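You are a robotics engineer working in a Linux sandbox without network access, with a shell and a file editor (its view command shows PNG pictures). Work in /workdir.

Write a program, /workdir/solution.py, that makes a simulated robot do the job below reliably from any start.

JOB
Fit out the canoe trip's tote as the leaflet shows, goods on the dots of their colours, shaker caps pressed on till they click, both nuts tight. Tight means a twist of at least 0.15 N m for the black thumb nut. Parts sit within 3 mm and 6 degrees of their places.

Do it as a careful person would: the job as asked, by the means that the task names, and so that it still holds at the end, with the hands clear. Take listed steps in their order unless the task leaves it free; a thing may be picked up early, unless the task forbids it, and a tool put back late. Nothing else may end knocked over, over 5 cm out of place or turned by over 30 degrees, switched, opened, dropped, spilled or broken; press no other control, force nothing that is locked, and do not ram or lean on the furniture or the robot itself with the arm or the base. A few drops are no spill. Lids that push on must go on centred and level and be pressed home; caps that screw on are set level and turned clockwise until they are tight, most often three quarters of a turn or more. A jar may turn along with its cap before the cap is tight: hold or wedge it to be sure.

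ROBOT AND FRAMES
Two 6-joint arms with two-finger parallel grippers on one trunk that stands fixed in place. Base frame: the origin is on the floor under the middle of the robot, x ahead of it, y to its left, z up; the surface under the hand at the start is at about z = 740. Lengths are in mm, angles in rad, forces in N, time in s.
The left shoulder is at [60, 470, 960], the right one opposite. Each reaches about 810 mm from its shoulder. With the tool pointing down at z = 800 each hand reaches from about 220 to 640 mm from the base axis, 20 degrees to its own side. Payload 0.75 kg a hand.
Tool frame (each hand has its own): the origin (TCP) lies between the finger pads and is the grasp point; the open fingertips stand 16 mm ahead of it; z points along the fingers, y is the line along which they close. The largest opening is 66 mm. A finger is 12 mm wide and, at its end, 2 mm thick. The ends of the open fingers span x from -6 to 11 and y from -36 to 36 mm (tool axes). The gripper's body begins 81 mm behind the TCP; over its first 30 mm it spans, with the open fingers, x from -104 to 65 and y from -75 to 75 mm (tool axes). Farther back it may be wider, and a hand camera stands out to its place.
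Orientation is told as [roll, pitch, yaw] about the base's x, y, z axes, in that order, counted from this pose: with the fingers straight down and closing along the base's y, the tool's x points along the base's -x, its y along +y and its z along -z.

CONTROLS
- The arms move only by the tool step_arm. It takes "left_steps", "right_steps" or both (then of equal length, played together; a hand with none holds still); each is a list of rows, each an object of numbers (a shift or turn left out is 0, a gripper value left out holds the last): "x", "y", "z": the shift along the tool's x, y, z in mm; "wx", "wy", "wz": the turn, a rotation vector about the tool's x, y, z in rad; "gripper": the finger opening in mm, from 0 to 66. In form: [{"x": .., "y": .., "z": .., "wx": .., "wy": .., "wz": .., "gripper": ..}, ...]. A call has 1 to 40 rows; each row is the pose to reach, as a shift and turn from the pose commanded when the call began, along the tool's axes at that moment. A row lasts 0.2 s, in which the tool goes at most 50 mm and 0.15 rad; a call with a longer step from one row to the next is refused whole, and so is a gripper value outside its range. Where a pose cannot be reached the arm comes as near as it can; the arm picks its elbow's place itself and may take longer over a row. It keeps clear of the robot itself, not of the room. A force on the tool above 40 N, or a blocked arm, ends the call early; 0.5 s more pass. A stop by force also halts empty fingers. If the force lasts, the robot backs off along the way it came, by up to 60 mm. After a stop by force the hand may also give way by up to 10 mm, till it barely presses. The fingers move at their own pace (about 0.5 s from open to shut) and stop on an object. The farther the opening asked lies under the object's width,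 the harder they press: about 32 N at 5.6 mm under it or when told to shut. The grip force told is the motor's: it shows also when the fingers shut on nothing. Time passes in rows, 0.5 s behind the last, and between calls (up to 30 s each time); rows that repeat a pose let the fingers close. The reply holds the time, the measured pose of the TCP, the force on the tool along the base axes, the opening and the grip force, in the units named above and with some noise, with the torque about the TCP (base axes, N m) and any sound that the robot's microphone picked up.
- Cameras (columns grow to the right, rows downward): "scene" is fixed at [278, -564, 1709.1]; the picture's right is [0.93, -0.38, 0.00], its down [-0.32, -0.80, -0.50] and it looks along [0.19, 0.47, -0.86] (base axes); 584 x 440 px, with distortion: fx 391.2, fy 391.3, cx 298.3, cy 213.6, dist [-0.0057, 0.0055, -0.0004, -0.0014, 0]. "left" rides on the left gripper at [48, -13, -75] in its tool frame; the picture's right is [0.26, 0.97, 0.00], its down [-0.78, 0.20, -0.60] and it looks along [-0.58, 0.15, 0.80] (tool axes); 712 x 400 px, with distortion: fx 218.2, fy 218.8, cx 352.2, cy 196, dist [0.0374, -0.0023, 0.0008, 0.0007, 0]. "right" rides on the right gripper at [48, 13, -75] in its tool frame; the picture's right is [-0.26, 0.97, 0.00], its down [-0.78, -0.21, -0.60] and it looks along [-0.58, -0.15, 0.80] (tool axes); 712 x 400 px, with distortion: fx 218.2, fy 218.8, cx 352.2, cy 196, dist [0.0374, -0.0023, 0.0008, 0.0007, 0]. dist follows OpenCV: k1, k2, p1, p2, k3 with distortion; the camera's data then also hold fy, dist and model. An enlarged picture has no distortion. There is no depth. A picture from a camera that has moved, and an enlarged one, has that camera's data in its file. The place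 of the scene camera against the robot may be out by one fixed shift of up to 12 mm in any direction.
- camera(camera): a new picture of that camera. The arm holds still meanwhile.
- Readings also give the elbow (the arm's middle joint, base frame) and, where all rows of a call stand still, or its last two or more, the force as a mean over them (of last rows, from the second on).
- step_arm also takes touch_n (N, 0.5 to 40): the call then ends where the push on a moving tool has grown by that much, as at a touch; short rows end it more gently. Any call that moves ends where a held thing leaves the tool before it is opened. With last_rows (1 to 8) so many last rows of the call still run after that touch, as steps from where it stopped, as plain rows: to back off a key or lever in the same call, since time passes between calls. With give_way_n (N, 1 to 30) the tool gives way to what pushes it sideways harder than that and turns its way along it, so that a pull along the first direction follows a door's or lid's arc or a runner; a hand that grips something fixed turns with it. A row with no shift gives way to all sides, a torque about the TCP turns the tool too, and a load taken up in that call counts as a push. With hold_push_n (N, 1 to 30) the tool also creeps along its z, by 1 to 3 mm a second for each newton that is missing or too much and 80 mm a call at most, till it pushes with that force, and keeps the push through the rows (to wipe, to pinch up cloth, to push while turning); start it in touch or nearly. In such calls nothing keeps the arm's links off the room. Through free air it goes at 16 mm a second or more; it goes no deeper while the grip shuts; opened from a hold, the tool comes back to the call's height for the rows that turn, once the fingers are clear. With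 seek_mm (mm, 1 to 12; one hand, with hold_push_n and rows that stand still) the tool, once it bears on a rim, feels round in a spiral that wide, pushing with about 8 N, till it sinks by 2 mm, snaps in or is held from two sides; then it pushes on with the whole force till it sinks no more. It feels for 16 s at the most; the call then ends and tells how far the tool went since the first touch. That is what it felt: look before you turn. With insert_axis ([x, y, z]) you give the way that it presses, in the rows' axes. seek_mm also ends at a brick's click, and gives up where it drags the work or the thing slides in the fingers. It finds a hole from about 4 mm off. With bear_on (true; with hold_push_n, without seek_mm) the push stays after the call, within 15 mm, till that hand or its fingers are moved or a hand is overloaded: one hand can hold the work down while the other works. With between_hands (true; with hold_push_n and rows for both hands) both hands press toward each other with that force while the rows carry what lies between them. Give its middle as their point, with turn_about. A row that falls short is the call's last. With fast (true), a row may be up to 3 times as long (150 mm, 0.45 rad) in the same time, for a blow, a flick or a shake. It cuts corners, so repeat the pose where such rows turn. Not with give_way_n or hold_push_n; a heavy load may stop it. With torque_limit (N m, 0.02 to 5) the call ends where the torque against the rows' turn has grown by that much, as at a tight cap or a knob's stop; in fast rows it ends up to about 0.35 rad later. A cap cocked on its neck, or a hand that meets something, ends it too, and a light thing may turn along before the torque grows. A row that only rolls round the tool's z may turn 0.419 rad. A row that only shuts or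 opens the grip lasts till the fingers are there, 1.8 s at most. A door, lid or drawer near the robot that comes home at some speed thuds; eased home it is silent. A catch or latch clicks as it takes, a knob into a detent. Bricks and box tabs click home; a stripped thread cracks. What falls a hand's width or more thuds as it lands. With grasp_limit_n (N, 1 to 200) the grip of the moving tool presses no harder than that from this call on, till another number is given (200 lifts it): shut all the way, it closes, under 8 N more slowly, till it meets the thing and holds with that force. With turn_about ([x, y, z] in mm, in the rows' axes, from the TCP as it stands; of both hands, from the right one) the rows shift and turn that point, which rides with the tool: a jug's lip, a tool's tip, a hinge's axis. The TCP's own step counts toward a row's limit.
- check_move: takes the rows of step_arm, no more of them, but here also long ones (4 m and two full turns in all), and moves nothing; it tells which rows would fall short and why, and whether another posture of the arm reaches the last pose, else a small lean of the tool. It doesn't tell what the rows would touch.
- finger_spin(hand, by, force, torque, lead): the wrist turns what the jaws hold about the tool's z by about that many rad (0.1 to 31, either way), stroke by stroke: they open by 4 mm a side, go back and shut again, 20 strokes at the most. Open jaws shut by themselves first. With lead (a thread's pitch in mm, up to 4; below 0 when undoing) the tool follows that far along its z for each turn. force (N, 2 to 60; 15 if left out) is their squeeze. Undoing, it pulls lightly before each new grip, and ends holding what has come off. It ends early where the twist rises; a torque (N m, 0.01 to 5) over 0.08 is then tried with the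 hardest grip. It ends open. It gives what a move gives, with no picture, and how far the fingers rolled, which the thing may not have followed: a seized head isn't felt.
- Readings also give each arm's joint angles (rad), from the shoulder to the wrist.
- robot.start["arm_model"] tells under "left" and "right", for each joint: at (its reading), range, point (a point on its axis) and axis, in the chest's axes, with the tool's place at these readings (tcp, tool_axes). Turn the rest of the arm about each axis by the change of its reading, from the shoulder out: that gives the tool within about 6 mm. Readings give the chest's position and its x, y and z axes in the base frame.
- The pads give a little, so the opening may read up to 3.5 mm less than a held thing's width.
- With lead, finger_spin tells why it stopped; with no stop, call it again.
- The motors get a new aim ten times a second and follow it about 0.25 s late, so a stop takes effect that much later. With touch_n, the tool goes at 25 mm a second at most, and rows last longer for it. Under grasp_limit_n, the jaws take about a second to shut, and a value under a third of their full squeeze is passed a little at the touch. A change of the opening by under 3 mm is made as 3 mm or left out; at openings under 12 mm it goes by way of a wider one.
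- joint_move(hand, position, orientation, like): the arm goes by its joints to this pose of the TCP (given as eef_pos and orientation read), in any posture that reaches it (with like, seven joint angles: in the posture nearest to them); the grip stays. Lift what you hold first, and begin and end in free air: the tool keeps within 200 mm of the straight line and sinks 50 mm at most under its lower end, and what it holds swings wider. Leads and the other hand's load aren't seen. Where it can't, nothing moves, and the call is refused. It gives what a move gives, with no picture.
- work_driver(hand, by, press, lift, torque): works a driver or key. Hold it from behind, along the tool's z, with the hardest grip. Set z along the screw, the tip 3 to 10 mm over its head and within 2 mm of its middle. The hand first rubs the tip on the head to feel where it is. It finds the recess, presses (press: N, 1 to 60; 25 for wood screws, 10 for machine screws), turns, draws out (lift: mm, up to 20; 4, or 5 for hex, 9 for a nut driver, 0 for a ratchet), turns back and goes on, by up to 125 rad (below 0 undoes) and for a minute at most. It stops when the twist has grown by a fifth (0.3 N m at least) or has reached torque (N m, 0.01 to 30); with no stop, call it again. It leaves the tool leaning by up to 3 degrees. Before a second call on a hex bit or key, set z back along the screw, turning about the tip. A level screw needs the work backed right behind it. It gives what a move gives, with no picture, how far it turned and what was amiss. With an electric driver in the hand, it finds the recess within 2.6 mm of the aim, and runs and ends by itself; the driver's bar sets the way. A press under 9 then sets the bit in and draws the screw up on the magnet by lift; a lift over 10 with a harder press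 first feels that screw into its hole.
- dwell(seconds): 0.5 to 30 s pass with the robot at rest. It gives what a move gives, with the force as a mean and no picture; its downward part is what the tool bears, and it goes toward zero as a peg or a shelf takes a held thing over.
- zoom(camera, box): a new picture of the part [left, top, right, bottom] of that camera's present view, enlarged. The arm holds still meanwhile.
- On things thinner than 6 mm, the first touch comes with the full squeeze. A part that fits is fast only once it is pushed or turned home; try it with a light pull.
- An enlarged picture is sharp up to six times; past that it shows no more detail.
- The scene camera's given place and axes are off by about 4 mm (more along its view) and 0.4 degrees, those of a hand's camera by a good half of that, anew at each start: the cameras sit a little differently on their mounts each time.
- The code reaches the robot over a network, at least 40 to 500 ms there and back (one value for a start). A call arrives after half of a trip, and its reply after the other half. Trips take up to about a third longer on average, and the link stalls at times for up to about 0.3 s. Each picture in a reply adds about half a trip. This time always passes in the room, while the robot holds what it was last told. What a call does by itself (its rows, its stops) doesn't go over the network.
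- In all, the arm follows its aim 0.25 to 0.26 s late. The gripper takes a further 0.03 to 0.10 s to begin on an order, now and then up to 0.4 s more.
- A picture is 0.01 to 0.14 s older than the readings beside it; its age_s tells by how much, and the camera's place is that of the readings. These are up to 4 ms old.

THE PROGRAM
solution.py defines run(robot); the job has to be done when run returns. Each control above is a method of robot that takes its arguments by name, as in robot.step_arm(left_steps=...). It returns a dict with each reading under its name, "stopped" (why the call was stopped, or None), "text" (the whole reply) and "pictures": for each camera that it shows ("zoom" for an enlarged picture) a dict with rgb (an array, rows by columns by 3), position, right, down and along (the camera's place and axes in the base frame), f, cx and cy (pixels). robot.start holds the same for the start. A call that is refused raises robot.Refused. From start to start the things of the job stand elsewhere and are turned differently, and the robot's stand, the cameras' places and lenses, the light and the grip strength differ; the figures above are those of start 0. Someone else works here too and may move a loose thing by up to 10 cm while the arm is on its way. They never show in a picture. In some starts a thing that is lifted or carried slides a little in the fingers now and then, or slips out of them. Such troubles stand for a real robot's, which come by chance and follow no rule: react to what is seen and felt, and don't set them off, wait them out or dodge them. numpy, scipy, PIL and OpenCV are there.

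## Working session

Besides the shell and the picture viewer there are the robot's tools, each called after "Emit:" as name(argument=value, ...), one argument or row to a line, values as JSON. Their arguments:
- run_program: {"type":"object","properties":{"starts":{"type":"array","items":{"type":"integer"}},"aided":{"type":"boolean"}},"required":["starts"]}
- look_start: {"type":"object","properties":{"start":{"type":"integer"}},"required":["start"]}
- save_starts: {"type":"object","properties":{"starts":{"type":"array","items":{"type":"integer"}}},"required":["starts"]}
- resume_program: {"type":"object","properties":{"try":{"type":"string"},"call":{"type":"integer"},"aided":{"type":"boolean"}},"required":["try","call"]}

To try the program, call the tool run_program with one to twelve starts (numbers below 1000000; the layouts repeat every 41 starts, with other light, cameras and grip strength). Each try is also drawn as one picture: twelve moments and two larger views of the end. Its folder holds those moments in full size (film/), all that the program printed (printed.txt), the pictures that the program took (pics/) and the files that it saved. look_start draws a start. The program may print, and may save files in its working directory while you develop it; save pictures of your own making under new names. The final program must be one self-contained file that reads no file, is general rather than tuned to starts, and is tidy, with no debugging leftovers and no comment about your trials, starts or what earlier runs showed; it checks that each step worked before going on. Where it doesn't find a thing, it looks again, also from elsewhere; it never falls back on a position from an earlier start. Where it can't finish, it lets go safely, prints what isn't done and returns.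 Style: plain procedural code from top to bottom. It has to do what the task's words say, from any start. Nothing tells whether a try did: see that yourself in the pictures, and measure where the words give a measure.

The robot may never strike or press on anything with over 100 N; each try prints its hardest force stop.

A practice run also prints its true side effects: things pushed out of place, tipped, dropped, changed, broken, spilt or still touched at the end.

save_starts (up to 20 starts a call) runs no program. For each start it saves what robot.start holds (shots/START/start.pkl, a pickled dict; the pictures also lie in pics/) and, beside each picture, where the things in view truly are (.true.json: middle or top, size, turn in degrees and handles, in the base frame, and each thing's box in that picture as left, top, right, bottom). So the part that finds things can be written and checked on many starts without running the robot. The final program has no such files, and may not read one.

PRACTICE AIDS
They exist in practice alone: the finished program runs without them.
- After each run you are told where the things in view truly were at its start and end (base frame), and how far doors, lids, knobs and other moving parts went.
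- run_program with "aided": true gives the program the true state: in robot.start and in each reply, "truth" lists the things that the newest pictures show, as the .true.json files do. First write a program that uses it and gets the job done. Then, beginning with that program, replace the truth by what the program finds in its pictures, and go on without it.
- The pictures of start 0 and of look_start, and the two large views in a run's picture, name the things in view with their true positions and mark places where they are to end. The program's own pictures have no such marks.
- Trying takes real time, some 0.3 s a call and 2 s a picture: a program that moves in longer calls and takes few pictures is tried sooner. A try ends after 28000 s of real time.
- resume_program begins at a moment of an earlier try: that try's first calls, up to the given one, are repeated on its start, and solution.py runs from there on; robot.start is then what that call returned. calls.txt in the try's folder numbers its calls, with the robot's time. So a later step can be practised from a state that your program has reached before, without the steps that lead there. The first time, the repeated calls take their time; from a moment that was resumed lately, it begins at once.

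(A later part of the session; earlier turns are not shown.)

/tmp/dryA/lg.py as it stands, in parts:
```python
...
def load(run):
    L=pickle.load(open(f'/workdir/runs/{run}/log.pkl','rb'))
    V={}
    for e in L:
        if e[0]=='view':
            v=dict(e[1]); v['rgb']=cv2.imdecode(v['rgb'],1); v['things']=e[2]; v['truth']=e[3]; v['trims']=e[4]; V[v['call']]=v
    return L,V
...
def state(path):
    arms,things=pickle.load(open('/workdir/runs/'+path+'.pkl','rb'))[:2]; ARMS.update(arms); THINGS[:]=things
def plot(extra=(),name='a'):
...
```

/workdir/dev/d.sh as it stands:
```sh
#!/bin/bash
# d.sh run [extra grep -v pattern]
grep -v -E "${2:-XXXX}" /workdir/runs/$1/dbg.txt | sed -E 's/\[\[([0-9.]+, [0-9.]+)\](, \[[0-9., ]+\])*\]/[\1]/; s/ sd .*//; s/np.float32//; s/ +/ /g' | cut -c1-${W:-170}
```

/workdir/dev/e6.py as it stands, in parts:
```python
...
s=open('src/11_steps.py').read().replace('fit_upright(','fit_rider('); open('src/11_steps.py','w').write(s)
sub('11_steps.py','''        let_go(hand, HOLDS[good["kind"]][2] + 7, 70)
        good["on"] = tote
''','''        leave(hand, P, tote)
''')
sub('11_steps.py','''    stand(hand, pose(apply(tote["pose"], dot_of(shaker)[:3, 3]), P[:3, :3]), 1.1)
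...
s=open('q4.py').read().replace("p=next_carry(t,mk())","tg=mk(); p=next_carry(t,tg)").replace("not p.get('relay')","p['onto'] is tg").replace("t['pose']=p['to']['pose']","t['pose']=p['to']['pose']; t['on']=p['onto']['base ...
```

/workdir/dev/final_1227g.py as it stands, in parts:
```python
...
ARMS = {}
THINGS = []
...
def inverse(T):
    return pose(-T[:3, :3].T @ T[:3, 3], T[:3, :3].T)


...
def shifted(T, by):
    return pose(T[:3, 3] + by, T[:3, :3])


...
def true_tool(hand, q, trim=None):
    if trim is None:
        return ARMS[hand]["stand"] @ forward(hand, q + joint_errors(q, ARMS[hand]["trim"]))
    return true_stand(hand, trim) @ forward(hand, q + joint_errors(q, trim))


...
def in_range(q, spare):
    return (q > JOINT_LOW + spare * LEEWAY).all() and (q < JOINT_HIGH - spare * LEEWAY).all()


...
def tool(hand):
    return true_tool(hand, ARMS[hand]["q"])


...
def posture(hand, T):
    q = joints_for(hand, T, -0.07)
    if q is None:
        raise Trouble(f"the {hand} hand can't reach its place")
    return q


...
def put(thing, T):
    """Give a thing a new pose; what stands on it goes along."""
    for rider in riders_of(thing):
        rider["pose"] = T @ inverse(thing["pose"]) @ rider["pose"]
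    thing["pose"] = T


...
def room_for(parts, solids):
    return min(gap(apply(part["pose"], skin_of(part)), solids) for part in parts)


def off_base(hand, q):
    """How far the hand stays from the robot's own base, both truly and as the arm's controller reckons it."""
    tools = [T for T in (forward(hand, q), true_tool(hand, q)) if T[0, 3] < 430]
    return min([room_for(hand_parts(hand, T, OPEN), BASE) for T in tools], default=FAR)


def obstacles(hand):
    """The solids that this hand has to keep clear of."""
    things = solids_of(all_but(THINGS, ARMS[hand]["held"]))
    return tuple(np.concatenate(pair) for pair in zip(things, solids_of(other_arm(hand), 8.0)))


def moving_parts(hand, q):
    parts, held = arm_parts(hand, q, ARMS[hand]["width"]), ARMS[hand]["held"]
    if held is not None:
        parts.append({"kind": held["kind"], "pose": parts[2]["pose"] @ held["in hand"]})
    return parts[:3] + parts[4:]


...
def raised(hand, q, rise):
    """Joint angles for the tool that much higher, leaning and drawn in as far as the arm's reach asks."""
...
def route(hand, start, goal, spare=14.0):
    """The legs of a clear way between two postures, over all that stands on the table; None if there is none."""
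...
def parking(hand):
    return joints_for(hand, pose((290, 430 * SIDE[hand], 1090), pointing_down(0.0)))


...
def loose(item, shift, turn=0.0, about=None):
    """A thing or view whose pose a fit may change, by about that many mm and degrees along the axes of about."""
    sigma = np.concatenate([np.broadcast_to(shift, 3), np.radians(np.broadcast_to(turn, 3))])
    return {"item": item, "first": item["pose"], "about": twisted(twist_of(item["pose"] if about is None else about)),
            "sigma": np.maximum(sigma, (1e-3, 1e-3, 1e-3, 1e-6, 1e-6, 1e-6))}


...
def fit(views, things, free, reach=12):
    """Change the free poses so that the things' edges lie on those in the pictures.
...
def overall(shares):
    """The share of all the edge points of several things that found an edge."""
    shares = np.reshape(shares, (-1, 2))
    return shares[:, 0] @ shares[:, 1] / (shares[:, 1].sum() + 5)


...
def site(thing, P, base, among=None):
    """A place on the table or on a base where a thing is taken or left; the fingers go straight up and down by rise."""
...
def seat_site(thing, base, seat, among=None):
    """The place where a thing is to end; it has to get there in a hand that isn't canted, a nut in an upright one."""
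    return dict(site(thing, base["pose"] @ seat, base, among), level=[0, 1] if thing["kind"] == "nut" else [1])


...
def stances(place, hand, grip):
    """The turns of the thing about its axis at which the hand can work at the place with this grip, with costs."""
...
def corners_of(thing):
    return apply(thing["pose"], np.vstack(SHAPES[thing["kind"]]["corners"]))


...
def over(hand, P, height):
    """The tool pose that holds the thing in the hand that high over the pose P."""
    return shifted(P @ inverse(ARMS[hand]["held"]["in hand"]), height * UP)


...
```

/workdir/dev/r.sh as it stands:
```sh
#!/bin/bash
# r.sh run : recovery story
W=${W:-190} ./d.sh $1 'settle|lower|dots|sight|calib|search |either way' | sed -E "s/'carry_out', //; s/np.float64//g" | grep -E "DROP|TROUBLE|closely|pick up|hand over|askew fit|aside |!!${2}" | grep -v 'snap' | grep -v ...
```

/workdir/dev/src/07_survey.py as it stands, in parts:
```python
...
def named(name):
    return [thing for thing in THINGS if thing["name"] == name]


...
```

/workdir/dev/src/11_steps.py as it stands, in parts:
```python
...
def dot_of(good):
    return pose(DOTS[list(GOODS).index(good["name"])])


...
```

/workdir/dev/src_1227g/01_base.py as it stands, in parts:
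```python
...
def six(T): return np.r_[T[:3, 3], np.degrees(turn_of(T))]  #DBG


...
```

```bash
cd /workdir/dev; cat src/11_steps.py
```

```text
# ---------------------------------------------------------------- the steps of the leaflet

STROKE = 2.3
TIGHT = 0.21


def slot_in(thing, seat, half, mouths):
    """Lower a divider or the bar into its guides, which begin at the heights mouths, while the other hand watches."""
    tote, (*_, width, top, high) = named("tote")[0], HOLDS[thing["kind"]]
    hand, seat = fetch(thing, tote, seat)
    P, ends = tote["pose"] @ seat, [(-half, 0, 0), (half, 0, 0)]
    turns = (0.3, -0.3, 0.0) if thing["kind"] == "long divider" else (0.0,)
    turn = next((turn for turn in turns
                 if joints_for(hand, over(hand, P @ pose(axes=rot_z(turn)), high), -0.05) is not None), 0.0)
    travel(hand, posture(hand, over(hand, P @ pose(axes=rot_z(turn)), high)))
    marks = apply(P, [(x, 0, z) for x in np.linspace(-half - 10, half + 10, 5) for z in (mouths[-1] + 3, high + top)])
    watch(OTHER[hand], marks, P[:3, 1])

    def look():
        check_held([snap(hand, np.vstack([around(tote["pose"] @ seat, 70, 60), around(tote["pose"], 70, 60),
                                          corners_of(thing)])),
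                    snap(OTHER[hand], marks, 25)], hand, tote)
        dbg('    at', off_by(thing, tote["pose"] @ seat, ends))  #DBG
        return tote["pose"] @ seat

    def slides_home():
        """Go on down in steps, levelling the thing anew after each look, and pressing it where it sticks."""
        for _ in range(7):
            aside, height = off_by(thing, look(), ends)
            if not 2.3 < height < mouths[-1] - 2.5:
                return height <= 2.3 and aside < 5
            goal = height - 13 if height > 19 else -3
            if lower(hand, tote["pose"] @ seat, goal, 2.0) > max(goal + 5, 2):
                press(hand, apply(tool(hand), (0, 0, 10)), [10])
        return False

    if turn:
        glide(hand, over(hand, look(), high))
    for _ in range(5):
        glide(hand, over(hand, look(), high))
        if all(enter(hand, tote["pose"] @ seat, mouth, ends) for mouth in mouths) and slides_home():
            let_go(hand, width + 8, 40)
            thing.update(on=tote, pose=tote["pose"] @ seat)
            return
        lift(hand, high - off_by(thing, tote["pose"] @ seat)[1])
    raise Trouble(f"the {thing['name']} doesn't go in")


def put_long_divider():
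    slot_in(named("long divider")[0], flat(0, 0, z=FLOOR), 133.8, [WALL - FLOOR])


def put_short_divider(number):
    """The short dividers go in from the right to the left."""
    x = (number - 1) * PITCH * np.sign(named("tote")[0]["pose"][1, 0])
    waiting = [thing for thing in named("short divider") if thing["on"] is not named("tote")[0]]
    divider = max(waiting, key=lambda thing: (can_take(thing), not thing["on"]))
    slot_in(divider, flat(x, 0, math.pi / 2, FLOOR), 67.9, [60.0, WALL - FLOOR])


def dot_of(good):
    return pose(DOTS[list(GOODS).index(good["name"])])


def sits_on_dot(hand, good, within):
    """Look at a thing in the tote, from elsewhere if it doesn't show well; returns whether it stands on its dot."""
    tote = named("tote")[0]
    open_wide(hand)
    for attempt in range(2):
        if attempt or np.linalg.norm(tool(hand)[:3, 3] - good["pose"][:3, 3]) > 220:
            watch(hand, around(good["pose"], 25, 90) + 50 * UP, UP, 220.0 - 30 * attempt)
        views = [snap(hand, around(good["pose"], 60, 110))]
        fit_standing(views, tote)
        if fit_rider(views, good) >= 0.4:
            dbg('  on dot', good['name'], off_by(good, tote['pose'] @ dot_of(good))[0])  #DBG
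            return off_by(good, tote["pose"] @ dot_of(good))[0] < within
    good["on"] = None
    raise Trouble(f"the {good['name']} doesn't show in the tote")


def put_good(name):
    """Stand one of the goods on its dot, and set it right as long as the picture shows it off."""
    tote, good = named("tote")[0], named(name)[0]
    for within in (1.6, 1.8, 2.0, 2.1):
        hand, seat = fetch(good, tote, dot_of(good))
        travel(hand, posture(hand, over(hand, tote["pose"] @ seat, 72)))
        check_held([snap(hand, np.vstack([around(tote["pose"] @ seat, 60, 60), corners_of(good)]))], hand, tote)
        P = tote["pose"] @ seat
        glide(hand, over(hand, P, 68))
        glide(hand, over(hand, P, 15), 10.0)
        stand(hand, P, 1.1)
        leave(hand, P, tote)
        if sits_on_dot(hand, good, within):
            return
    raise Trouble(f"the {name} doesn't stay on its dot")


def put_cap(name):
    """Set the nearest cap on a shaker and press it till it snaps."""
    tote, shaker = named("tote")[0], named(name)[0]
    if shaker["kind"] == "capped shaker":
        return put_good(name)
    cap = min(named("cap"), key=lambda cap: np.linalg.norm(cap["pose"][:2, 3] - (250, 0)))
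    hand, seat = fetch(cap, shaker, pose((0, 0, 76)))
    travel(hand, posture(hand, over(hand, shaker["pose"] @ seat, 35)))
    for _ in range(4):
        views = [snap(hand, np.vstack([around(shaker["pose"] @ seat, 60, 10), corners_of(cap)]))]
        check_held(views, hand, tote)
        fit_rider(views, shaker)
        P = shaker["pose"] @ seat
        glide(hand, over(hand, P, 23))
        hover(hand, P, 10, [(0, 0, 0)], 0.6)
        if lower(hand, P, -1, 3.0) < 5 and press(hand, cap["pose"][:3, 3], (14, 18, 22, 26, 30)):
            break
        glide(hand, over(hand, P, 35))
    else:
        raise Trouble(f"the cap doesn't snap onto the {name}")
    forget(cap)
    shaker.update({"kind": "capped shaker", "in hand": cap["in hand"] @ pose(-75 * UP), "home": (shaker["pose"], tote)})
    ARMS[hand]["held"] = shaker
    P = pose(apply(tote["pose"], dot_of(shaker)[:3, 3]), P[:3, :3])
    stand(hand, P, 1.1)
    leave(hand, P, tote)
    if not sits_on_dot(hand, shaker, 1.8):
        put_good(name)


def check_goods():
    """Before the bar shuts them in, look at all goods once more and set right any that has left its dot."""
    for good in sorted((named(name)[0] for name in GOODS), key=lambda good: good["pose"][1, 3]):
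        hand = nearest_hand(good["pose"])
        park(OTHER[hand])
        if not good["on"] or not sits_on_dot(hand, good, 2.1):
            put_good(good["name"])


def put_bar():
    slot_in(named("bar")[0], flat(0, 0, z=POST), STUD_X, [STUD - POST])


def twist(hand):
    """The torque with which the hand turns clockwise, friction included."""
    return -ARMS[hand]["torque"] @ tool(hand)[:3, 2]


def tighten(hand, idle):
    """Turn on in small steps, till the pads bite on the nut's facets or slip off them; returns the highest twist."""
    twists = [0.0]
    while len(twists) < 15 and twists[-1] < 0.28 and SIDE[hand] * ARMS[hand]["aim"][5] > -2.85:
        roll(hand, 0.05, 0.03)
        twists.append(twist(hand) - idle)
        if max(twists) > max(TIGHT, twists[-1] + 0.05):
            break
    dbg('    twists', np.array(twists[1:]), idle)  #DBG
    return max(twists)


def stroke(hand):
    """How far the wrist may still turn clockwise in this stroke."""
    return STROKE + SIDE[hand] * ARMS[hand]["aim"][5]


def turn_nut(hand, idles):
    """Turn the nut in the fingers through a stroke with the wrist alone; returns whether it got tight."""
    while stroke(hand) > 0.1:
        went = roll(hand, min(stroke(hand), 1.7), 0.15, torque_limit=0.1)
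        dbg('    turned', stroke(hand), went, twist(hand), apply(tool(hand), (0, 0, 10)) - STATE['P'][:3, 3], ARMS[hand]['width'])  #DBG
        if ARMS[hand]["width"] < 22:
            return False
        if went and twist(hand) < np.median(idles) + 0.08:
            idles.append(twist(hand))
        else:
            highest = tighten(hand, np.median(idles))
            if highest > 0.13:
                return highest > TIGHT
    return False


def stud_seat(side):
    """The seat of the nut on the left (1) or right (-1) stud."""
    return flat(side * STUD_X * np.sign(named("tote")[0]["pose"][1, 0]), 0, z=POST + 16)


def start_nut(side):
    """Set a nut on a stud and give it a first turn, so that the thread holds it."""
    tote = named("tote")[0]
    nut = max((nut for nut in named("nut") if "side" not in nut), key=lambda nut: side * nut["pose"][1, 3])
    hand, seat = fetch(nut, tote, stud_seat(side))
    seat = seat @ pose(axes=rot_z(STROKE - SIDE[hand] * posture(hand, over(hand, tote["pose"] @ seat, 30))[5]))
    for _ in range(4):
        T = over(hand, tote["pose"] @ seat, 30)
        aside = joints_for(hand, T @ pose((-28, 0, 0)))
        travel(hand, posture(hand, T) if aside is None else aside)
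        check_held([snap(hand, np.vstack([around(tote["pose"] @ seat, 45, 10), corners_of(nut)]))], hand, tote)
        P = tote["pose"] @ seat
        glide(hand, over(hand, P, 25))
        hover(hand, P, 11, [(0, 0, 0)], 0.5)
        lower(hand, P, 2.5, 3.0)
        roll(hand, stroke(hand), 0.15)
        shows = fit_held([snap(hand, np.vstack([around(P, 45, 10), corners_of(nut)]))], hand, tote) >= 0.4
        aside, height = off_by(nut, tote["pose"] @ seat)
        dbg('  started', aside, height)  #DBG
        if shows and aside < 1.8 and height < 7.5:
            let_go(hand, 40, 30)
            nut.update(on=tote, side=side, pose=tote["pose"] @ seat @ pose(height * UP))
            return
        roll(hand, stroke(hand) - 2 * STROKE, 0.3)
        lift(hand, 20)
    raise Trouble("the nut doesn't start on its stud")


def nut_height(hand, nut, seat):
    """Look at a nut on its stud; returns how high it stands over its seat."""
    tote = named("tote")[0]
    open_wide(hand)
    views = [snap(hand, around(tote["pose"] @ seat, 45, 22))]
    fit_standing(views, tote)
    nut["pose"] = tote["pose"] @ seat @ pose(off_by(nut, tote["pose"] @ seat)[1] * UP)
    share = overall(fit(views, [nut], [loose(nut, (0.5, 0.5, 2.5))]))
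    dbg('  nut height', share, apply(inverse(tote["pose"] @ seat), nut["pose"][:3, 3]))  #DBG
    if share < 0.35:
        raise Trouble("the nut doesn't show on its stud")
    return off_by(nut, tote["pose"] @ seat)[1]


def tighten_nut(side):
    """Run a nut down stroke by stroke; the fingers stay over the bar, and go up while the wrist turns back."""
    tote, seat = named("tote")[0], stud_seat(side)
    nut = next(nut for nut in named("nut") if nut.get("side") == side)
    hand = nearest_hand(nut["pose"])
    travel(hand, posture(hand, pose(apply(tote["pose"] @ seat, 50 * UP), pointing_down(outward(hand, nut["pose"])))))
    idles, tight = [0.07], 0
    for _ in range(14):
        roll(hand, stroke(hand) - STROKE - 2.75, 0.4)
        height = nut_height(hand, nut, seat)
        place = apply(tote["pose"] @ seat, (22.5 + 0.7 * height) * UP)
        STATE['P'] = tote["pose"] @ seat  #DBG
        settle(hand, pose(place, pointing_down(yaw_of(tool(hand)) + math.pi)), [(0, 0, 10)], 1.0)
        close_on(hand, 27.3)
        tight = tight + 1 if turn_nut(hand, idles) else 0
        let_go(hand, OPEN, 25)
        if tight >= 2 and nut_height(hand, nut, seat) < 2.5:
            return
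    raise Trouble("the nut doesn't get tight")


# ---------------------------------------------------------------- the job

def steps():
    """The steps in the leaflet's order, as (what it is for, function, arguments)."""
    inner_first = sorted(GOODS, key=lambda name: (-GOODS[name][2], abs(GOODS[name][1])))
    return ([("the tote's place", arrange, ()), ("the long divider", put_long_divider, ())]
            + [(f"short divider {number + 1}", put_short_divider, (number,)) for number in range(3)]
            + [(f"the {name}", put_good, (name,)) for name in inner_first]
            + [(f"the {name}'s cap", put_cap, (name,)) for name in inner_first[4:]]
            + [("the check of the goods", check_goods, ()), ("the bar", put_bar, ())]
            + [(f"{doing} the {name} nut", step, (SIDE[name],))
               for doing, step in (("starting", start_nut), ("tightening", tighten_nut)) for name in HANDS[::-1]])


def carry_out(step, arguments):
    """Do a step; after a mishap, look where everything is, stand up what has fallen over, and do it again.

    What doesn't show may lie under a fallen thing, so it is looked for again once that has been taken up.
    """
    for attempt in range(7):
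        try:
            if attempt or MISSING:
                free_hands()
                find_again()
                set_right()
            if MISSING and not any(thing.get("askew") for thing in loose_things()):
                raise Trouble("not to be found: " + ", ".join(thing["name"] for thing in MISSING))
            return step(*arguments)
        except (Trouble, STATE["robot"].Refused) as trouble:
            print(f"Mishap: {trouble}.")
            dbg('TROUBLE', trouble, [f.name for f in traceback.extract_tb(trouble.__traceback__)]); keep(f'trouble{STATE["calls"] - 1}')  #DBG
    raise Trouble("a step keeps failing")


def run(robot):
    wake(robot)
    to_do = steps()
    try:
        find_tote_and_calibrate()
        find_all()
        while to_do:
            keep(f'k{len(steps()) - len(to_do)}')  #DBG
            carry_out(*to_do[0][1:])
            to_do.pop(0)
    except Exception as trouble:
        dbg(traceback.format_exc()[-900:])  #DBG
        print(f"Stopped: {trouble}. Not done: " + ", ".join(name for name, *_ in to_do) + ".")
    try:
        free_hands()
    except Exception as trouble:
        dbg(traceback.format_exc()[-900:])  #DBG
        print(f"The hands aren't drawn back: {trouble}.")
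```

```bash
cd /workdir/dev; cat /workdir/runs/064_start120/printed.txt | head -20; N=40 W=260 ./r.sh 064_start120 '|work place|drag|is at'| head -50
```

```text
Mishap: the tote isn't where it was.
Mishap: the short divider doesn't show in the fingers.
Mishap: the left hand can't draw back.
Mishap: the left hand can't draw back.
Mishap: the right hand finds no clear way.
Mishap: the right hand finds no clear way.
Mishap: the right hand finds no clear way.
Mishap: the right hand finds no clear way.
Mishap: the right hand finds no clear way.
Mishap: the right hand finds no clear way.
Mishap: the right hand finds no clear way.
Stopped: a step keeps failing. Not done: the pepper shaker, the cinnamon shaker, the salt shaker, the chili shaker, the pepper shaker's cap, the cinnamon shaker's cap, the salt shaker's cap, the chili shaker's cap, the check of the goods, the bar, starting the right nut, starting the left nut, tightening the right nut, tightening the left nut.
[90 174s] work place 146 1.69 [401.4, 30.0] -102.0 False
[90 174s] drag left [-18.5, -68.5, 50.0, 0.0, 180.0, 0.0]
[99 223s] dragged to [3.77, -7.8, 0.0, 0.0, 0.0, -0.63] [-1.4, 3.7, -5.1]
[104 234s] is at [3.46, -7.67, 0.36, -0.15, -0.12, 0.14]
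[193 421s] TROUBLE the tote isn't where it was ['put_short_divider', 'slot_in', 'look', 'check_held', 'fit_held', 'fit_all']
[194 421s] TROUBLE the short divider doesn't show in the fingers ['free_hands', 'put_back', 'bring_round', 'check_held']
[202 442s] TROUBLE the left hand can't draw back ['free_hands', 'park']
[249 547s] closely short divider 0.9399999976158142 406 [382.49, -27.69, 809.06, -63.18, 103.29, -85.78]
[249 547s] closely short divider 0.8299999833106995 420 [431.74, -59.0, 795.02, 39.18, -80.13, -96.7]
[249 547s] pick up short divider right [-24.84, -12.91, 30.0, -89.64, -9.42, 9.42] 60.0 [423.1, -22.78, 812.31, 84.51, -156.42, -23.35]
[251 553s] askew fit [0.87, 0.83, 0.77] [-0.15, 0.12, 0.09, 1.13, 0.06, -0.26]
[257 563s] hand over right short divider [-23.32, -8.34, 29.84, -89.88, -9.64, 8.95] [48.52, 0.0, 51.05, -0.0, -162.0, -0.0] [1.24, 0.39, 1.49, -0.71, 0.7, -1.39]
[262 578s] askew fit [0.7, 0.68, 0.59] [-3.34, -0.34, 16.72, 0.66, -1.11, 0.06]
[273 602s] hand over left short divider [48.27, 1.18, 55.94, 0.14, -162.8, 1.19] [-50.3, 0.0, 49.91, 173.87, -0.0, 46.59] [0.77, 0.36, 1.17, -0.11, 1.21, 2.32]
[277 620s] askew fit [0.74, 0.7, 0.64] [1.5, -0.52, 3.02, -0.06, -2.49, -0.18]
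[475 1054s] TROUBLE the right hand finds no clear way ['put_good', 'travel']
[535 1164s] TROUBLE the right hand finds no clear way ['put_good', 'travel']
[593 1270s] TROUBLE the right hand finds no clear way ['put_good', 'travel']
[651 1376s] TROUBLE the right hand finds no clear way ['put_good', 'travel']
[709 1483s] TROUBLE the right hand finds no clear way ['put_good', 'travel']
[769 1594s] TROUBLE the right hand finds no clear way ['put_good', 'travel']
[828 1703s] TROUBLE the right hand finds no clear way ['put_good', 'travel']
```

```bash
cd /workdir/dev; W=200 ./d.sh 064_start120 'settle|dots|sight|calib|search |either' | awk -F'[][ ]' '($2>=180 && $2<=203) || ($2>=455 && $2<=490)' | head -50; cat > q72.py <<'EOF'
from lg import *
state('064_start120/trouble474')
h='right'; t=ARMS[h]['held']; tote=named('tote')[0]
print(t['name'],np.round(six(inverse(t['in hand'])),1), 'q',np.round(ARMS[h]['q'],2), 'tcp',np.round(tool(h)[:3,3]), 'left', np.round(ARMS['left']['q'],2))
print('tote',np.round(six(tote['pose']),1),'table',np.round(six(named('table')[0]['pose']),1))
for o in THINGS: print('  ',o['name'],np.round(o['pose'][:3,3]),o.get('askew'),o.get('on') and o['on']['name'])
plot([dict(p,col=(255,0,0)) for p in moving_parts(h,ARMS[h]['q'])])
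EOF
python3 q72.py
```

```text
[183 398s] fit rack 0.84 464 moved [0.09, 0.03, -0.13, 0.21, 0.07, -0.02]
[183 398s] rider short divider 0.78 [0.18, -0.02, 0.11]
[188 409s] gripped short divider 4.0 [0.17, -0.13, 0.44, -0.1, -0.13, 0.06]
[193 421s] held short divider [0.25, 432.0] 0.15 slid [-0.69, 0.19, -1.01, 0.08, -0.13, -0.26] base [-1.54, 0.27, 0.47, 0.05, 0.05, 0.14]
[193 421s] TROUBLE the tote isn't where it was ['carry_out', 'put_short_divider', 'slot_in', 'look', 'check_held', 'fit_held', 'fit_all']
[193 421s] KEEP trouble192
[194 421s] held short divider [0.32, 172.0] 0.0 slid [0.02, 0.15, -0.55, 0.05, -0.62, -0.21] base [0.02, 0.15, -0.55, 0.05, -0.62, -0.21]
[194 421s] held short divider [0.28, 176.0] 0.0 slid [0.07, 0.24, -1.11, 0.13, -1.3, -0.36] base [0.04, 0.09, -0.56, 0.08, -0.68, -0.14]
[194 421s] TROUBLE the short divider doesn't show in the fingers ['free_hands', 'put_back', 'bring_round', 'check_held']
[202 442s] TROUBLE the left hand can't draw back ['carry_out', 'free_hands', 'park']
[202 442s] KEEP trouble201
[455 1008s] gripped match tin 45.7 [-0.0, -0.17, 0.67, 0.37, 0.02, 0.05]
[458 1017s] held match tin [0.89, 256.0] 0.85 slid [-0.14, -0.15, 0.12, 0.06, 0.12, 0.0] base [-0.52, 0.13, 0.32, -0.05, 0.06, -0.15]
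[464 1031s] lower -2.5 [0.32, 0.9, 0.16, -0.16, -0.32, -0.11] [0.4, 0.6, 8.3]
[468 1036s] fit tote 0.88 1165 moved [-0.13, -0.0, 0.34, -0.01, 0.06, -0.07]
[468 1036s] rider match tin 0.81 [-0.2, -0.3, 0.08]
[468 1036s] on dot match tin 1.11
[468 1036s] KEEP k9
[468 1036s] plan pepper shaker right 0.7 18.0 False [323.04, -65.56, 749.38]
[470 1042s] fit pepper shaker 0.71 431 moved [0.97, -0.28, -0.07, 0.03, -0.15, 0.0]
[474 1052s] gripped pepper shaker 46.8 [0.69, -0.45, 0.89, -0.32, 0.16, 0.02]
[475 1054s] TROUBLE the right hand finds no clear way ['carry_out', 'put_good', 'travel']
[475 1054s] KEEP trouble474
[476 1054s] held pepper shaker [0.72, 389.0] 0.0 slid [-0.25, -0.15, -0.04, -0.38, -0.22, 0.12] base [-0.25, -0.15, -0.04, -0.38, -0.22, 0.12]
[478 1057s] held pepper shaker [0.63, 391.0] 0.0 slid [0.16, 0.03, -0.17, 0.03, 0.28, -0.01] base [0.16, 0.03, -0.17, 0.03, 0.28, -0.01]
[480 1062s] lower -3 [0.99, -0.63, 0.17, 0.07, -0.59, 0.3] [-3.7, -4.6, 14.7]
pepper shaker [-2.000e+00 -1.000e-01  7.590e+01 -0.000e+00  1.622e+02  5.000e-01] q [ 0.71 -0.07  2.43  0.13  0.47 -0.35] tcp [ 287. -260.  863.] left [ 0.11 -0.43  1.9   0.07  1.64  0.2 ]
tote [ 350.2 -103.5  740.3    0.     0.   -99.3] table [ 2.064e+02  9.000e-01  7.400e+02 -0.000e+00 -0.000e+00 -2.000e-01]
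   long divider [ 350. -103.  749.] None tote
   short divider [ 340. -169.  749.] None tote
   short divider [361. -38. 749.] None tote
   table [206.   1. 740.] None None
   leaflet [670.  32. 740.] None None
   rack [416. 219. 740.] None None
   tote [ 350. -103.  740.] None None
   bar [247. 179. 740.] None None
   oil flask [399. -11. 750.] None tote
   soap flask [ 377. -141.  750.] None tote
   syrup flask [388. -77. 750.] None tote
   salt shaker [ 366. -343.  740.] None None
   cinnamon shaker [ 499. -180.  740.] None None
   chili shaker [578. -61. 740.] None None
   pepper shaker [ 288. -259.  787.] None None
   match tin [ 366. -207.  749.] None tote
   cap [ 427. -528.  740.] None None
   cap [ 260. -467.  740.] None None
   cap [ 412. -280.  740.] None None
   nut [556. 490. 740.] None None
   nut [302. 263. 740.] None None
   short divider [ 350. -103.  749.] False tote
   cap [ 302. -304.  740.] None None
```

View /workdir/pics/a.png

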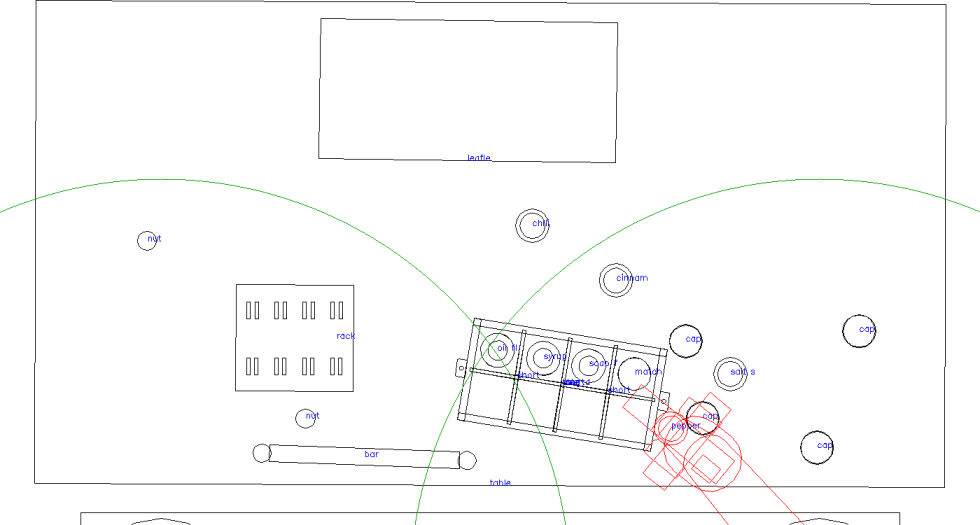

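```bash
cd /workdir/dev; cat >> q72.py <<'EOF'
solids=obstacles(h)
seat=dot_of(t); 
tg=seat_site(t,tote,seat); st=stances(tg,h,inverse(t['in hand'])); print('stances',len(st))
if st:
    b=min(st,key=lambda s:s['cost']); goal=posture(h,over(h,b['pose'],72))
    for nm,q in (('start',ARMS[h]['aim']),('goal',goal)):
        print(nm,np.round(q,2),'room',room_for(moving_parts(h,q),solids),'base',off_base(h,q), in_range(q,-0.1))
        for rise in (0,10,25,55,90,130,180):
            r=raised(h,q,rise); print('   ',rise,None if r is None else (np.round(r,2).tolist(),round(room_for(moving_parts(h,r),solids),1),round(off_base(h,r),1),np.round(true_tool(h,r)[:3,3]).tolist()))
    print(route(h,ARMS[h]['aim'],goal) is not None)
EOF
python3 q72.py | tail -20
```

```text
   short divider [ 350. -103.  749.] False tote
   cap [ 302. -304.  740.] None None
stances 9
start [ 0.71 -0.07  2.43  0.13  0.47 -0.35] room 0.023193359375 base 30.0 True
    0 ([0.71, -0.07, 2.43, 0.13, 0.47, -0.35], 0.0, 30.0, [287.0, -260.0, 863.0])
    10 ([0.71, -0.1, 2.41, 0.12, 0.51, -0.33], 2.2, 30.0, [287.0, -260.0, 873.0])
    25 ([0.71, -0.14, 2.39, 0.11, 0.57, -0.32], 2.2, 30.0, [287.0, -260.0, 888.0])
    55 ([0.71, -0.21, 2.34, 0.09, 0.69, -0.3], 2.1, 30.0, [287.0, -260.0, 918.0])
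    90 ([0.71, -0.28, 2.26, 0.08, 0.83, -0.28], 2.3, 30.0, [287.0, -260.0, 953.0])
    130 ([0.71, -0.33, 2.17, 0.07, 0.97, -0.27], 13.3, 30.0, [287.0, -260.0, 993.0])
    180 ([0.71, -0.36, 2.02, 0.06, 1.15, -0.26], 30.0, 30.0, [287.0, -260.0, 1043.0])
goal [ 1.04  0.34  1.7  -0.13  0.78  0.33] room 9.08294677734375 base 30.0 True
    0 ([1.04, 0.34, 1.7, -0.13, 0.78, 0.33], 9.1, 30.0, [322.0, -67.0, 897.0])
    10 ([1.04, 0.32, 1.69, -0.12, 0.81, 0.32], 9.6, 30.0, [322.0, -67.0, 907.0])
    25 ([1.04, 0.3, 1.67, -0.12, 0.86, 0.32], 15.1, 30.0, [322.0, -67.0, 922.0])
    55 ([1.04, 0.27, 1.61, -0.11, 0.95, 0.31], 28.4, 30.0, [322.0, -67.0, 952.0])
    90 ([1.04, 0.24, 1.53, -0.11, 1.05, 0.29], 30.0, 30.0, [322.0, -67.0, 987.0])
    130 ([1.04, 0.22, 1.43, -0.1, 1.18, 0.28], 30.0, 30.0, [322.0, -67.0, 1027.0])
    180 ([1.03, 0.22, 1.26, -0.09, 1.34, 0.26], 30.0, 30.0, [322.0, -67.0, 1077.0])
False
```

```bash
cd /workdir/dev; cat q65.py; sed -n '189,204p' /workdir/runs/064_start120/calls.txt | tr '\n' ';'; python3 - <<'EOF'
from lg import *
L,V=load('064_start120'); print([ (c,V[c]['hand']) for c in V if 150<c<215])
EOF
OV=1 python3 q65.py 064_start120 183,192,193,194 a
```

```text
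from lg import *
run=sys.argv[1]; calls=[int(c) for c in sys.argv[2].split(',')]
L,V=load(run); ims=[]
for c in calls:
    if c not in V: print('no',c,[k for k in V if abs(k-c)<4]); continue
    v=V[c]; use(v)
    ts=[t for t in v['things'] if t['name'] in sys.argv[3].split(',')]
    im=overlay(v,ts,v['things'],lift=True) if os.environ.get('OV') else lifted(v)
    print(c,v['hand'],im.shape)
    ims.append(im)
save(ims,cols=2)
189 410.3 s step_arm;190 417.1 s step_arm;191 421.2 s step_arm;192 421.6 s zoom;193 422.2 s zoom;194 423.0 s zoom;195 427.0 s step_arm;196 428.5 s step_arm;197 430.4 s step_arm;198 432.1 s step_arm;199 434.2 s step_arm;200 435.9 s step_arm;201 438.1 s step_arm;202 442.4 s step_arm;203 445.1 s step_arm;204 449.0 s step_arm;[(151, 'left'), (152, 'right'), (167, 'left'), (168, 'right'), (170, 'left'), (171, 'right'), (173, 'left'), (174, 'right'), (176, 'left'), (177, 'right'), (183, 'left'), (192, 'left'), (193, 'right'), (194, 'left'), (206, 'left'), (208, 'left'), (210, 'left'), (212, 'left'), (214, 'left')]
183 left (398, 712, 3)
192 left (398, 712, 3)
193 right (398, 712, 3)
194 left (398, 712, 3)
```

```bash
cd /workdir/dev; OV=1 python3 q65.py 064_start120 177,192,193,194 "tote,short divider" >/dev/null; python3 - <<'EOF'
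from lg import *
L,V=load('064_start120')
for c in (177,183,192,193,194,206):
    v=V[c]; print(c,v['hand'],np.round(v['tool'][:3,3]),v['width'],[(t['name'],np.round(six(t['pose']))[[0,1,2,5]].tolist()) for t in v['things'] if t['name'] in('tote','pepper shaker')])
EOF
```

```text
177 right [ 384. -164.  995.] 65.9 [('tote', [393.0, 28.0, 740.0, -102.0]), ('pepper shaker', [318.0, -149.0, 740.0, 0.0])]
183 left [446. 298. 840.] 65.5 [('tote', [393.0, 28.0, 740.0, -102.0]), ('pepper shaker', [318.0, -149.0, 740.0, 0.0])]
192 left [442.  32. 891.] 4.0 [('tote', [393.0, 28.0, 740.0, -102.0]), ('pepper shaker', [318.0, -149.0, 740.0, 0.0])]
193 right [ 498. -117.  943.] 65.9 [('tote', [393.0, 28.0, 740.0, -102.0]), ('pepper shaker', [318.0, -149.0, 740.0, 0.0])]
194 left [442.  32. 891.] 4.0 [('tote', [393.0, 28.0, 740.0, -102.0]), ('pepper shaker', [318.0, -149.0, 740.0, 0.0])]
206 left [ 292.  448. 1080.] 65.9 [('tote', [393.0, 28.0, 740.0, -102.0]), ('pepper shaker', [318.0, -149.0, 740.0, 0.0])]
```

View /workdir/pics/a.png

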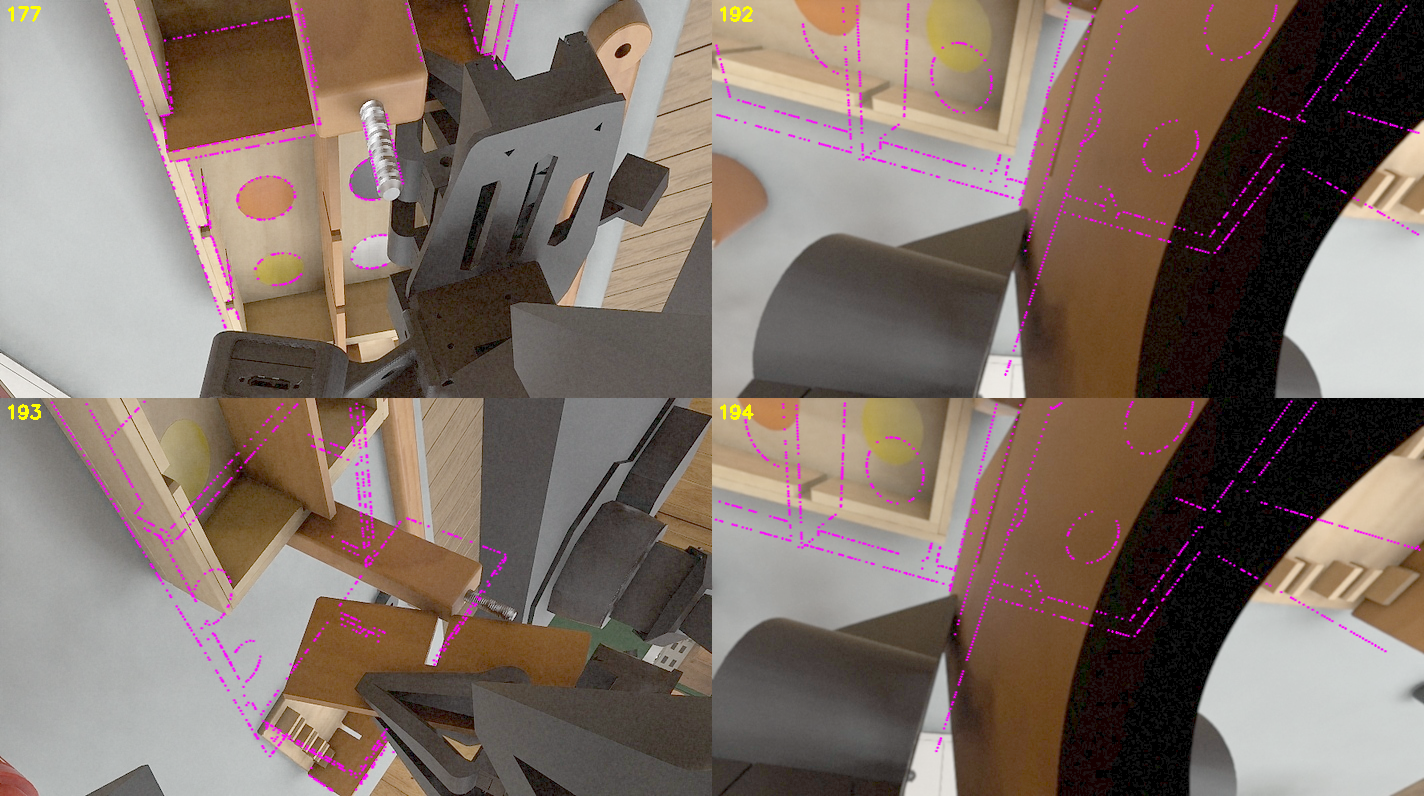

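```bash
cd /workdir/dev; W=200 ./d.sh 064_start120 'dots|sight|calib|search |either' | awk -F'[][ ]' '($2>=176 && $2<=192)' | head; cat > q73.py <<'EOF'
from lg import *
L,V=load('064_start120')
state('064_start120/trouble192')
h='left'; t=ARMS[h]['held']; tote=named('tote')[0]
print('grip',np.round(six(inverse(t['in hand'])),1), np.round(six(t['pose']),1))
goal=ARMS[h]['q'].copy()
v=V[183]; e=[x for x in v['things'] if x['name']=='short divider' and x['on']['name']=='rack']
P=t['home'][0]; start=posture(h,over(h,P,site(t,P,named('rack')[0])['rise']))
ARMS['right']['q']=parking('right')
legs=route(h,start,goal); solids=obstacles(h)
for path in legs:
    print('leg')
    for q in path[::2]+[path[-1]]:
        ps=moving_parts(h,q); print(np.round(ps[2]['pose'][:3,3]),[round(room_for([p],solids)) for p in ps],'lowest',round(corners_of(ps[-1])[:,2].min()))
first=tote['pose'].copy(); vs=[V[192],V[193]]; best=[]
for dx in range(-40,41,10):
  for dy in range(-110,-40,10):
    put(tote,shifted(first,(dx,dy,0))); s=overall(fit(vs,[tote],[loose(tote,(4,4,0.3),(0,0,3))],reach=8)); best.append((round(s,2),np.round(six(tote['pose']),1).tolist()))
print(sorted(best)[-3:], np.round(six(first),1))
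EOF
python3 q73.py | head -60
```

```text
[177 381s] held short divider [0.77, 203.0] 0.84 slid [-0.15, -0.02, 0.17, -0.03, 0.03, -0.27] base [-0.01, -0.05, 0.35, -0.09, 0.1, -0.0]
[177 381s] at (np.float64(0.5010693341770128), np.float64(0.8152526393167818))
[179 386s] KEEP k3
[179 386s] plan short divider left 0.12 0.0 False [393.19, 28.33, 749.17]
[183 398s] fit rack 0.84 464 moved [0.09, 0.03, -0.13, 0.21, 0.07, -0.02]
[183 398s] rider short divider 0.78 [0.18, -0.02, 0.11]
[187 407s] settle left 2 0.61 [-0.24]
[188 409s] gripped short divider 4.0 [0.17, -0.13, 0.44, -0.1, -0.13, 0.06]
grip [ 2.930e+01 -0.000e+00  5.160e+01  1.000e-01  1.799e+02  2.000e-01] [ 4.157e+02  3.640e+01  8.388e+02 -6.000e-01 -2.700e+00 -9.900e+00]
leg
[446. 299. 840.] [30, 30, 30, 30, 26] lowest 788
[450. 298. 866.] [30, 30, 30, 30, 30] lowest 815
[451. 297. 893.] [30, 30, 30, 30, 30] lowest 842
[451. 297. 921.] [30, 30, 30, 30, 30] lowest 869
[450. 298. 948.] [30, 30, 30, 30, 30] lowest 897
[446. 299. 976.] [30, 30, 30, 30, 30] lowest 925
[446. 299. 976.] [30, 30, 30, 30, 30] lowest 925
leg
[446. 299. 976.] [30, 30, 30, 30, 30] lowest 925
[452. 286. 979.] [30, 30, 30, 30, 30] lowest 927
[457. 272. 981.] [30, 30, 30, 30, 30] lowest 929
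[462. 258. 982.] [30, 30, 30, 30, 30] lowest 930
[466. 245. 984.] [30, 30, 30, 30, 30] lowest 931
[469. 231. 985.] [30, 30, 30, 30, 30] lowest 932
[472. 217. 986.] [30, 30, 30, 30, 30] lowest 932
[474. 203. 987.] [30, 30, 30, 30, 28] lowest 933
[475. 189. 988.] [30, 30, 30, 30, 19] lowest 933
[476. 175. 988.] [30, 30, 30, 30, 18] lowest 933
[476. 161. 989.] [30, 30, 30, 30, 18] lowest 933
[475. 147. 989.] [30, 30, 30, 30, 18] lowest 932
[474. 133. 989.] [30, 30, 30, 30, 28] lowest 932
[472. 120. 988.] [30, 30, 30, 30, 30] lowest 931
[470. 106. 988.] [30, 30, 30, 30, 30] lowest 930
[466.  93. 987.] [30, 30, 30, 30, 30] lowest 929
[463.  80. 986.] [30, 30, 30, 30, 30] lowest 927
[458.  68. 985.] [30, 30, 30, 30, 30] lowest 926
[453.  55. 984.] [30, 30, 30, 30, 30] lowest 924
[448.  44. 982.] [30, 30, 30, 30, 30] lowest 922
[442.  32. 981.] [30, 30, 30, 30, 30] lowest 920
[442.  32. 981.] [30, 30, 30, 30, 30] lowest 920
leg
[442.  32. 981.] [30, 30, 30, 30, 30] lowest 920
[443.  31. 958.] [30, 30, 30, 30, 30] lowest 899
[443.  30. 936.] [30, 30, 30, 30, 30] lowest 877
[443.  31. 913.] [30, 30, 30, 30, 30] lowest 856
[442.  32. 891.] [30, 30, 30, 30, 27] lowest 835
[442.  32. 891.] [30, 30, 30, 30, 27] lowest 835
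[(np.float64(0.48), [360.2, -38.1, 740.2, -0.0, 0.0, -99.4]), (np.float64(0.48), [360.2, -38.1, 740.2, 0.0, -0.0, -99.3]), (np.float64(0.5), [351.2, -93.4, 740.1, 0.0, -0.0, -99.3])] [ 393.2   28.3  740.    -0.    -0.  -101.8]
```

```bash
cd /workdir/runs; cat 0[5-6]*/printed.txt | grep -E "^Mishap" | sed -E 's/(oil|syrup|soap) flask|(salt|pepper|cinnamon|chili) shaker|match tin/GOOD/' | sort | uniq -c | sort -rn | head -40; grep -l "tote isn't where" */printed.txt | tr '\n' ' '; cd ../dev; for s in 121 114 116 122; do echo == $s; N=6 W=230 ./r.sh 064_start$s | grep -E "TROUBLE|!!"; done
```

```text
     52 Mishap: harness drop.
     20 Mishap: the right hand was stopped on its way.
     15 Mishap: the cap isn't where it was.
     15 Mishap: the GOOD isn't where it was.
     13 Mishap: the left hand was stopped on its way.
     12 Mishap: the nut doesn't get tight.
      9 Mishap: the right hand finds no clear way.
      9 Mishap: the bar isn't where it was.
      9 Mishap: not to be found: cap.
      8 Mishap: the right hand was stopped on its way up.
      7 Mishap: the left hand was stopped on its way up.
      5 Mishap: the rack isn't where it was.
      5 Mishap: not to be found: nut.
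      5 Mishap: no hand can reach the bar.
      4 Mishap: the short divider doesn't go in.
      4 Mishap: the GOOD doesn't go down.
      4 Mishap: test.
      4 Mishap: no hand can reach the cap.
      3 Mishap: the tote isn't where it was.
      3 Mishap: the left hand finds no clear way.
      3 Mishap: the GOOD isn't in the fingers.
      3 Mishap: not to be found: GOOD.
      2 Mishap: the right hand can't reach along its line.
      2 Mishap: the long divider doesn't go in.
      2 Mishap: the left hand met something.
      2 Mishap: the left hand can't draw back.
      2 Mishap: the cap isn't where it seemed to be.
      2 Mishap: the bar isn't in the fingers.
      2 Mishap: the GOOD doesn't show in the tote.
      2 Mishap: forced.
      1 Mishap: the short divider isn't where it was.
      1 Mishap: the short divider isn't where it seemed to be.
      1 Mishap: the short divider doesn't show in the fingers.
      1 Mishap: the nut isn't where it was.
      1 Mishap: the left hand was stopped on its way down.
      1 Mishap: the left hand can't reach its place.
      1 Mishap: the left hand can't reach along its line.
      1 Mishap: the hands find no way to pass the short divider between them.
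      1 Mishap: the cap isn't in the fingers.
      1 Mishap: the cap doesn't snap onto the GOOD.
030_start2/printed.txt 056_start169/printed.txt 064_start120/printed.txt == 121
[101 201s] !! left ['stopped in row 5 (left hand): the held thing left the tool; the commanded pose is now the measured one']
[101 201s] TROUBLE the left hand was stopped on its way ['arrange', 'move_aside', 'set_down', 'travel', 'follow']
== 114
[92 182s] TROUBLE the bar isn't where it was ['arrange', 'move_aside', 'take', 'grasp', 'look_before_grasp', 'fit_standing']
[641 1295s] TROUBLE the right hand finds no clear way ['put_cap', 'fetch', 'take', 'grasp', 'travel']
== 116
[513 1004s] TROUBLE the pepper shaker doesn't go down ['put_cap', 'stand']
[656 1259s] !! right ['heard: thud', 'stopped in row 8 (right hand): the held thing left the tool; the commanded pose is now the measured one']
[656 1259s] TROUBLE the right hand was stopped on its way ['put_cap', 'travel', 'follow']
== 122
[235 425s] !! left ['stopped in row 19 (left hand): the held thing left the tool; the commanded pose is now the measured one']
[235 425s] TROUBLE the left hand was stopped on its way ['put_short_divider', 'slot_in', 'travel', 'follow']
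```

```bash
cd /workdir/dev; for s in 121 122 114 116; do echo == $s; grep -E "TROUBLE" /workdir/runs/064_start$s/dbg.txt | cut -c1-260; done; grep -B3 -A3 "tote isn't" /workdir/runs/056_start169/dbg.txt | cut -c1-220 | head -20
```

```text
== 121
[101 201s] TROUBLE the left hand was stopped on its way ['carry_out', 'arrange', 'move_aside', 'set_down', 'travel', 'follow']
[571 1186s] TROUBLE row 1 steps farther than a row can; nothing moved ['carry_out', 'put_good', 'fetch', 'set_down', 'travel', 'follow', 'play_rows', 'call', '_answer']
== 122
[235 425s] TROUBLE the left hand was stopped on its way ['carry_out', 'put_short_divider', 'slot_in', 'travel', 'follow']
[627 1191s] TROUBLE the salt shaker doesn't show in the tote ['carry_out', 'put_cap', 'sits_on_dot']
[678 1265s] TROUBLE the left hand was stopped on its way up ['carry_out', 'put_cap', 'put_good', 'fetch', 'take', 'lift']
[751 1367s] TROUBLE the left hand was stopped on its way up ['carry_out', 'put_cap', 'put_good', 'fetch', 'take', 'lift']
== 114
[92 182s] TROUBLE the bar isn't where it was ['carry_out', 'arrange', 'move_aside', 'take', 'grasp', 'look_before_grasp', 'fit_standing']
[641 1295s] TROUBLE the right hand finds no clear way ['carry_out', 'put_cap', 'fetch', 'take', 'grasp', 'travel']
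== 116
[513 1004s] TROUBLE the pepper shaker doesn't go down ['carry_out', 'put_cap', 'stand']
[656 1259s] TROUBLE the right hand was stopped on its way ['carry_out', 'put_cap', 'travel', 'follow']
[572 1134s]     settle left 7 0.64 [-1.36, -1.34]
[573 1136s]     lower 36.0 [0.23, -2.88, 42.35, -0.43, -0.59, -0.66] [-1.3, 1.1, 11.8]
[576 1137s]     held short divider [0.16, 375.0] 0.36 slid [1.18, -0.23, 0.85, -0.1, 0.98, -0.22] base [0.1, -0.72, -0.14, 0.08, 0.23, -0.02]
[576 1137s] TROUBLE the tote isn't where it was ['carry_out', 'put_short_divider', 'slot_in', 'look', 'check_held', 'fit_held', 'fit_all']
[576 1137s] KEEP trouble575
[577 1137s]     held short divider [0.36, 158.0] 0.0 slid [-2.73, 0.74, -1.43, -0.44, 2.53, 0.91] base [-2.73, 0.74, -1.43, -0.44, 2.53, 0.91]
[577 1137s]     held short divider [0.56, 180.0] 0.0 slid [-2.88, 0.56, -2.22, -0.23, 11.39, 0.36] base [-0.09, 0.15, 0.84, 0.09, 0.54, -0.15]
--
[1054 2076s]     held short divider [0.54, 145.0] 0.0 slid [0.76, -0.99, 4.39, -0.19, -0.67, -0.26] base [0.76, -0.99, 4.39, -0.19, -0.67, -0.26]
[1054 2076s]     held short divider [0.77, 140.0] 0.0 slid [-6.31, 0.37, 17.49, 0.49, -1.62, 0.05] base [-0.11, -0.04, -0.19, -0.02, 0.65, -0.06]
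[1059 2093s]     held short divider [0.47, 437.0] 0.39 slid [-0.64, -0.14, -0.83, -0.27, -1.02, -0.33] base [0.21, 0.19, 0.25, 0.2, 0.24, 0.05]
[1059 2093s] TROUBLE the tote isn't where it was ['carry_out', 'put_short_divider', 'slot_in', 'look', 'check_held', 'fit_held', 'fit_all']
[1059 2093s] KEEP trouble1058
[1059 2093s] Traceback (most recent call last):
  File "solution.py", line 2762, in run
```

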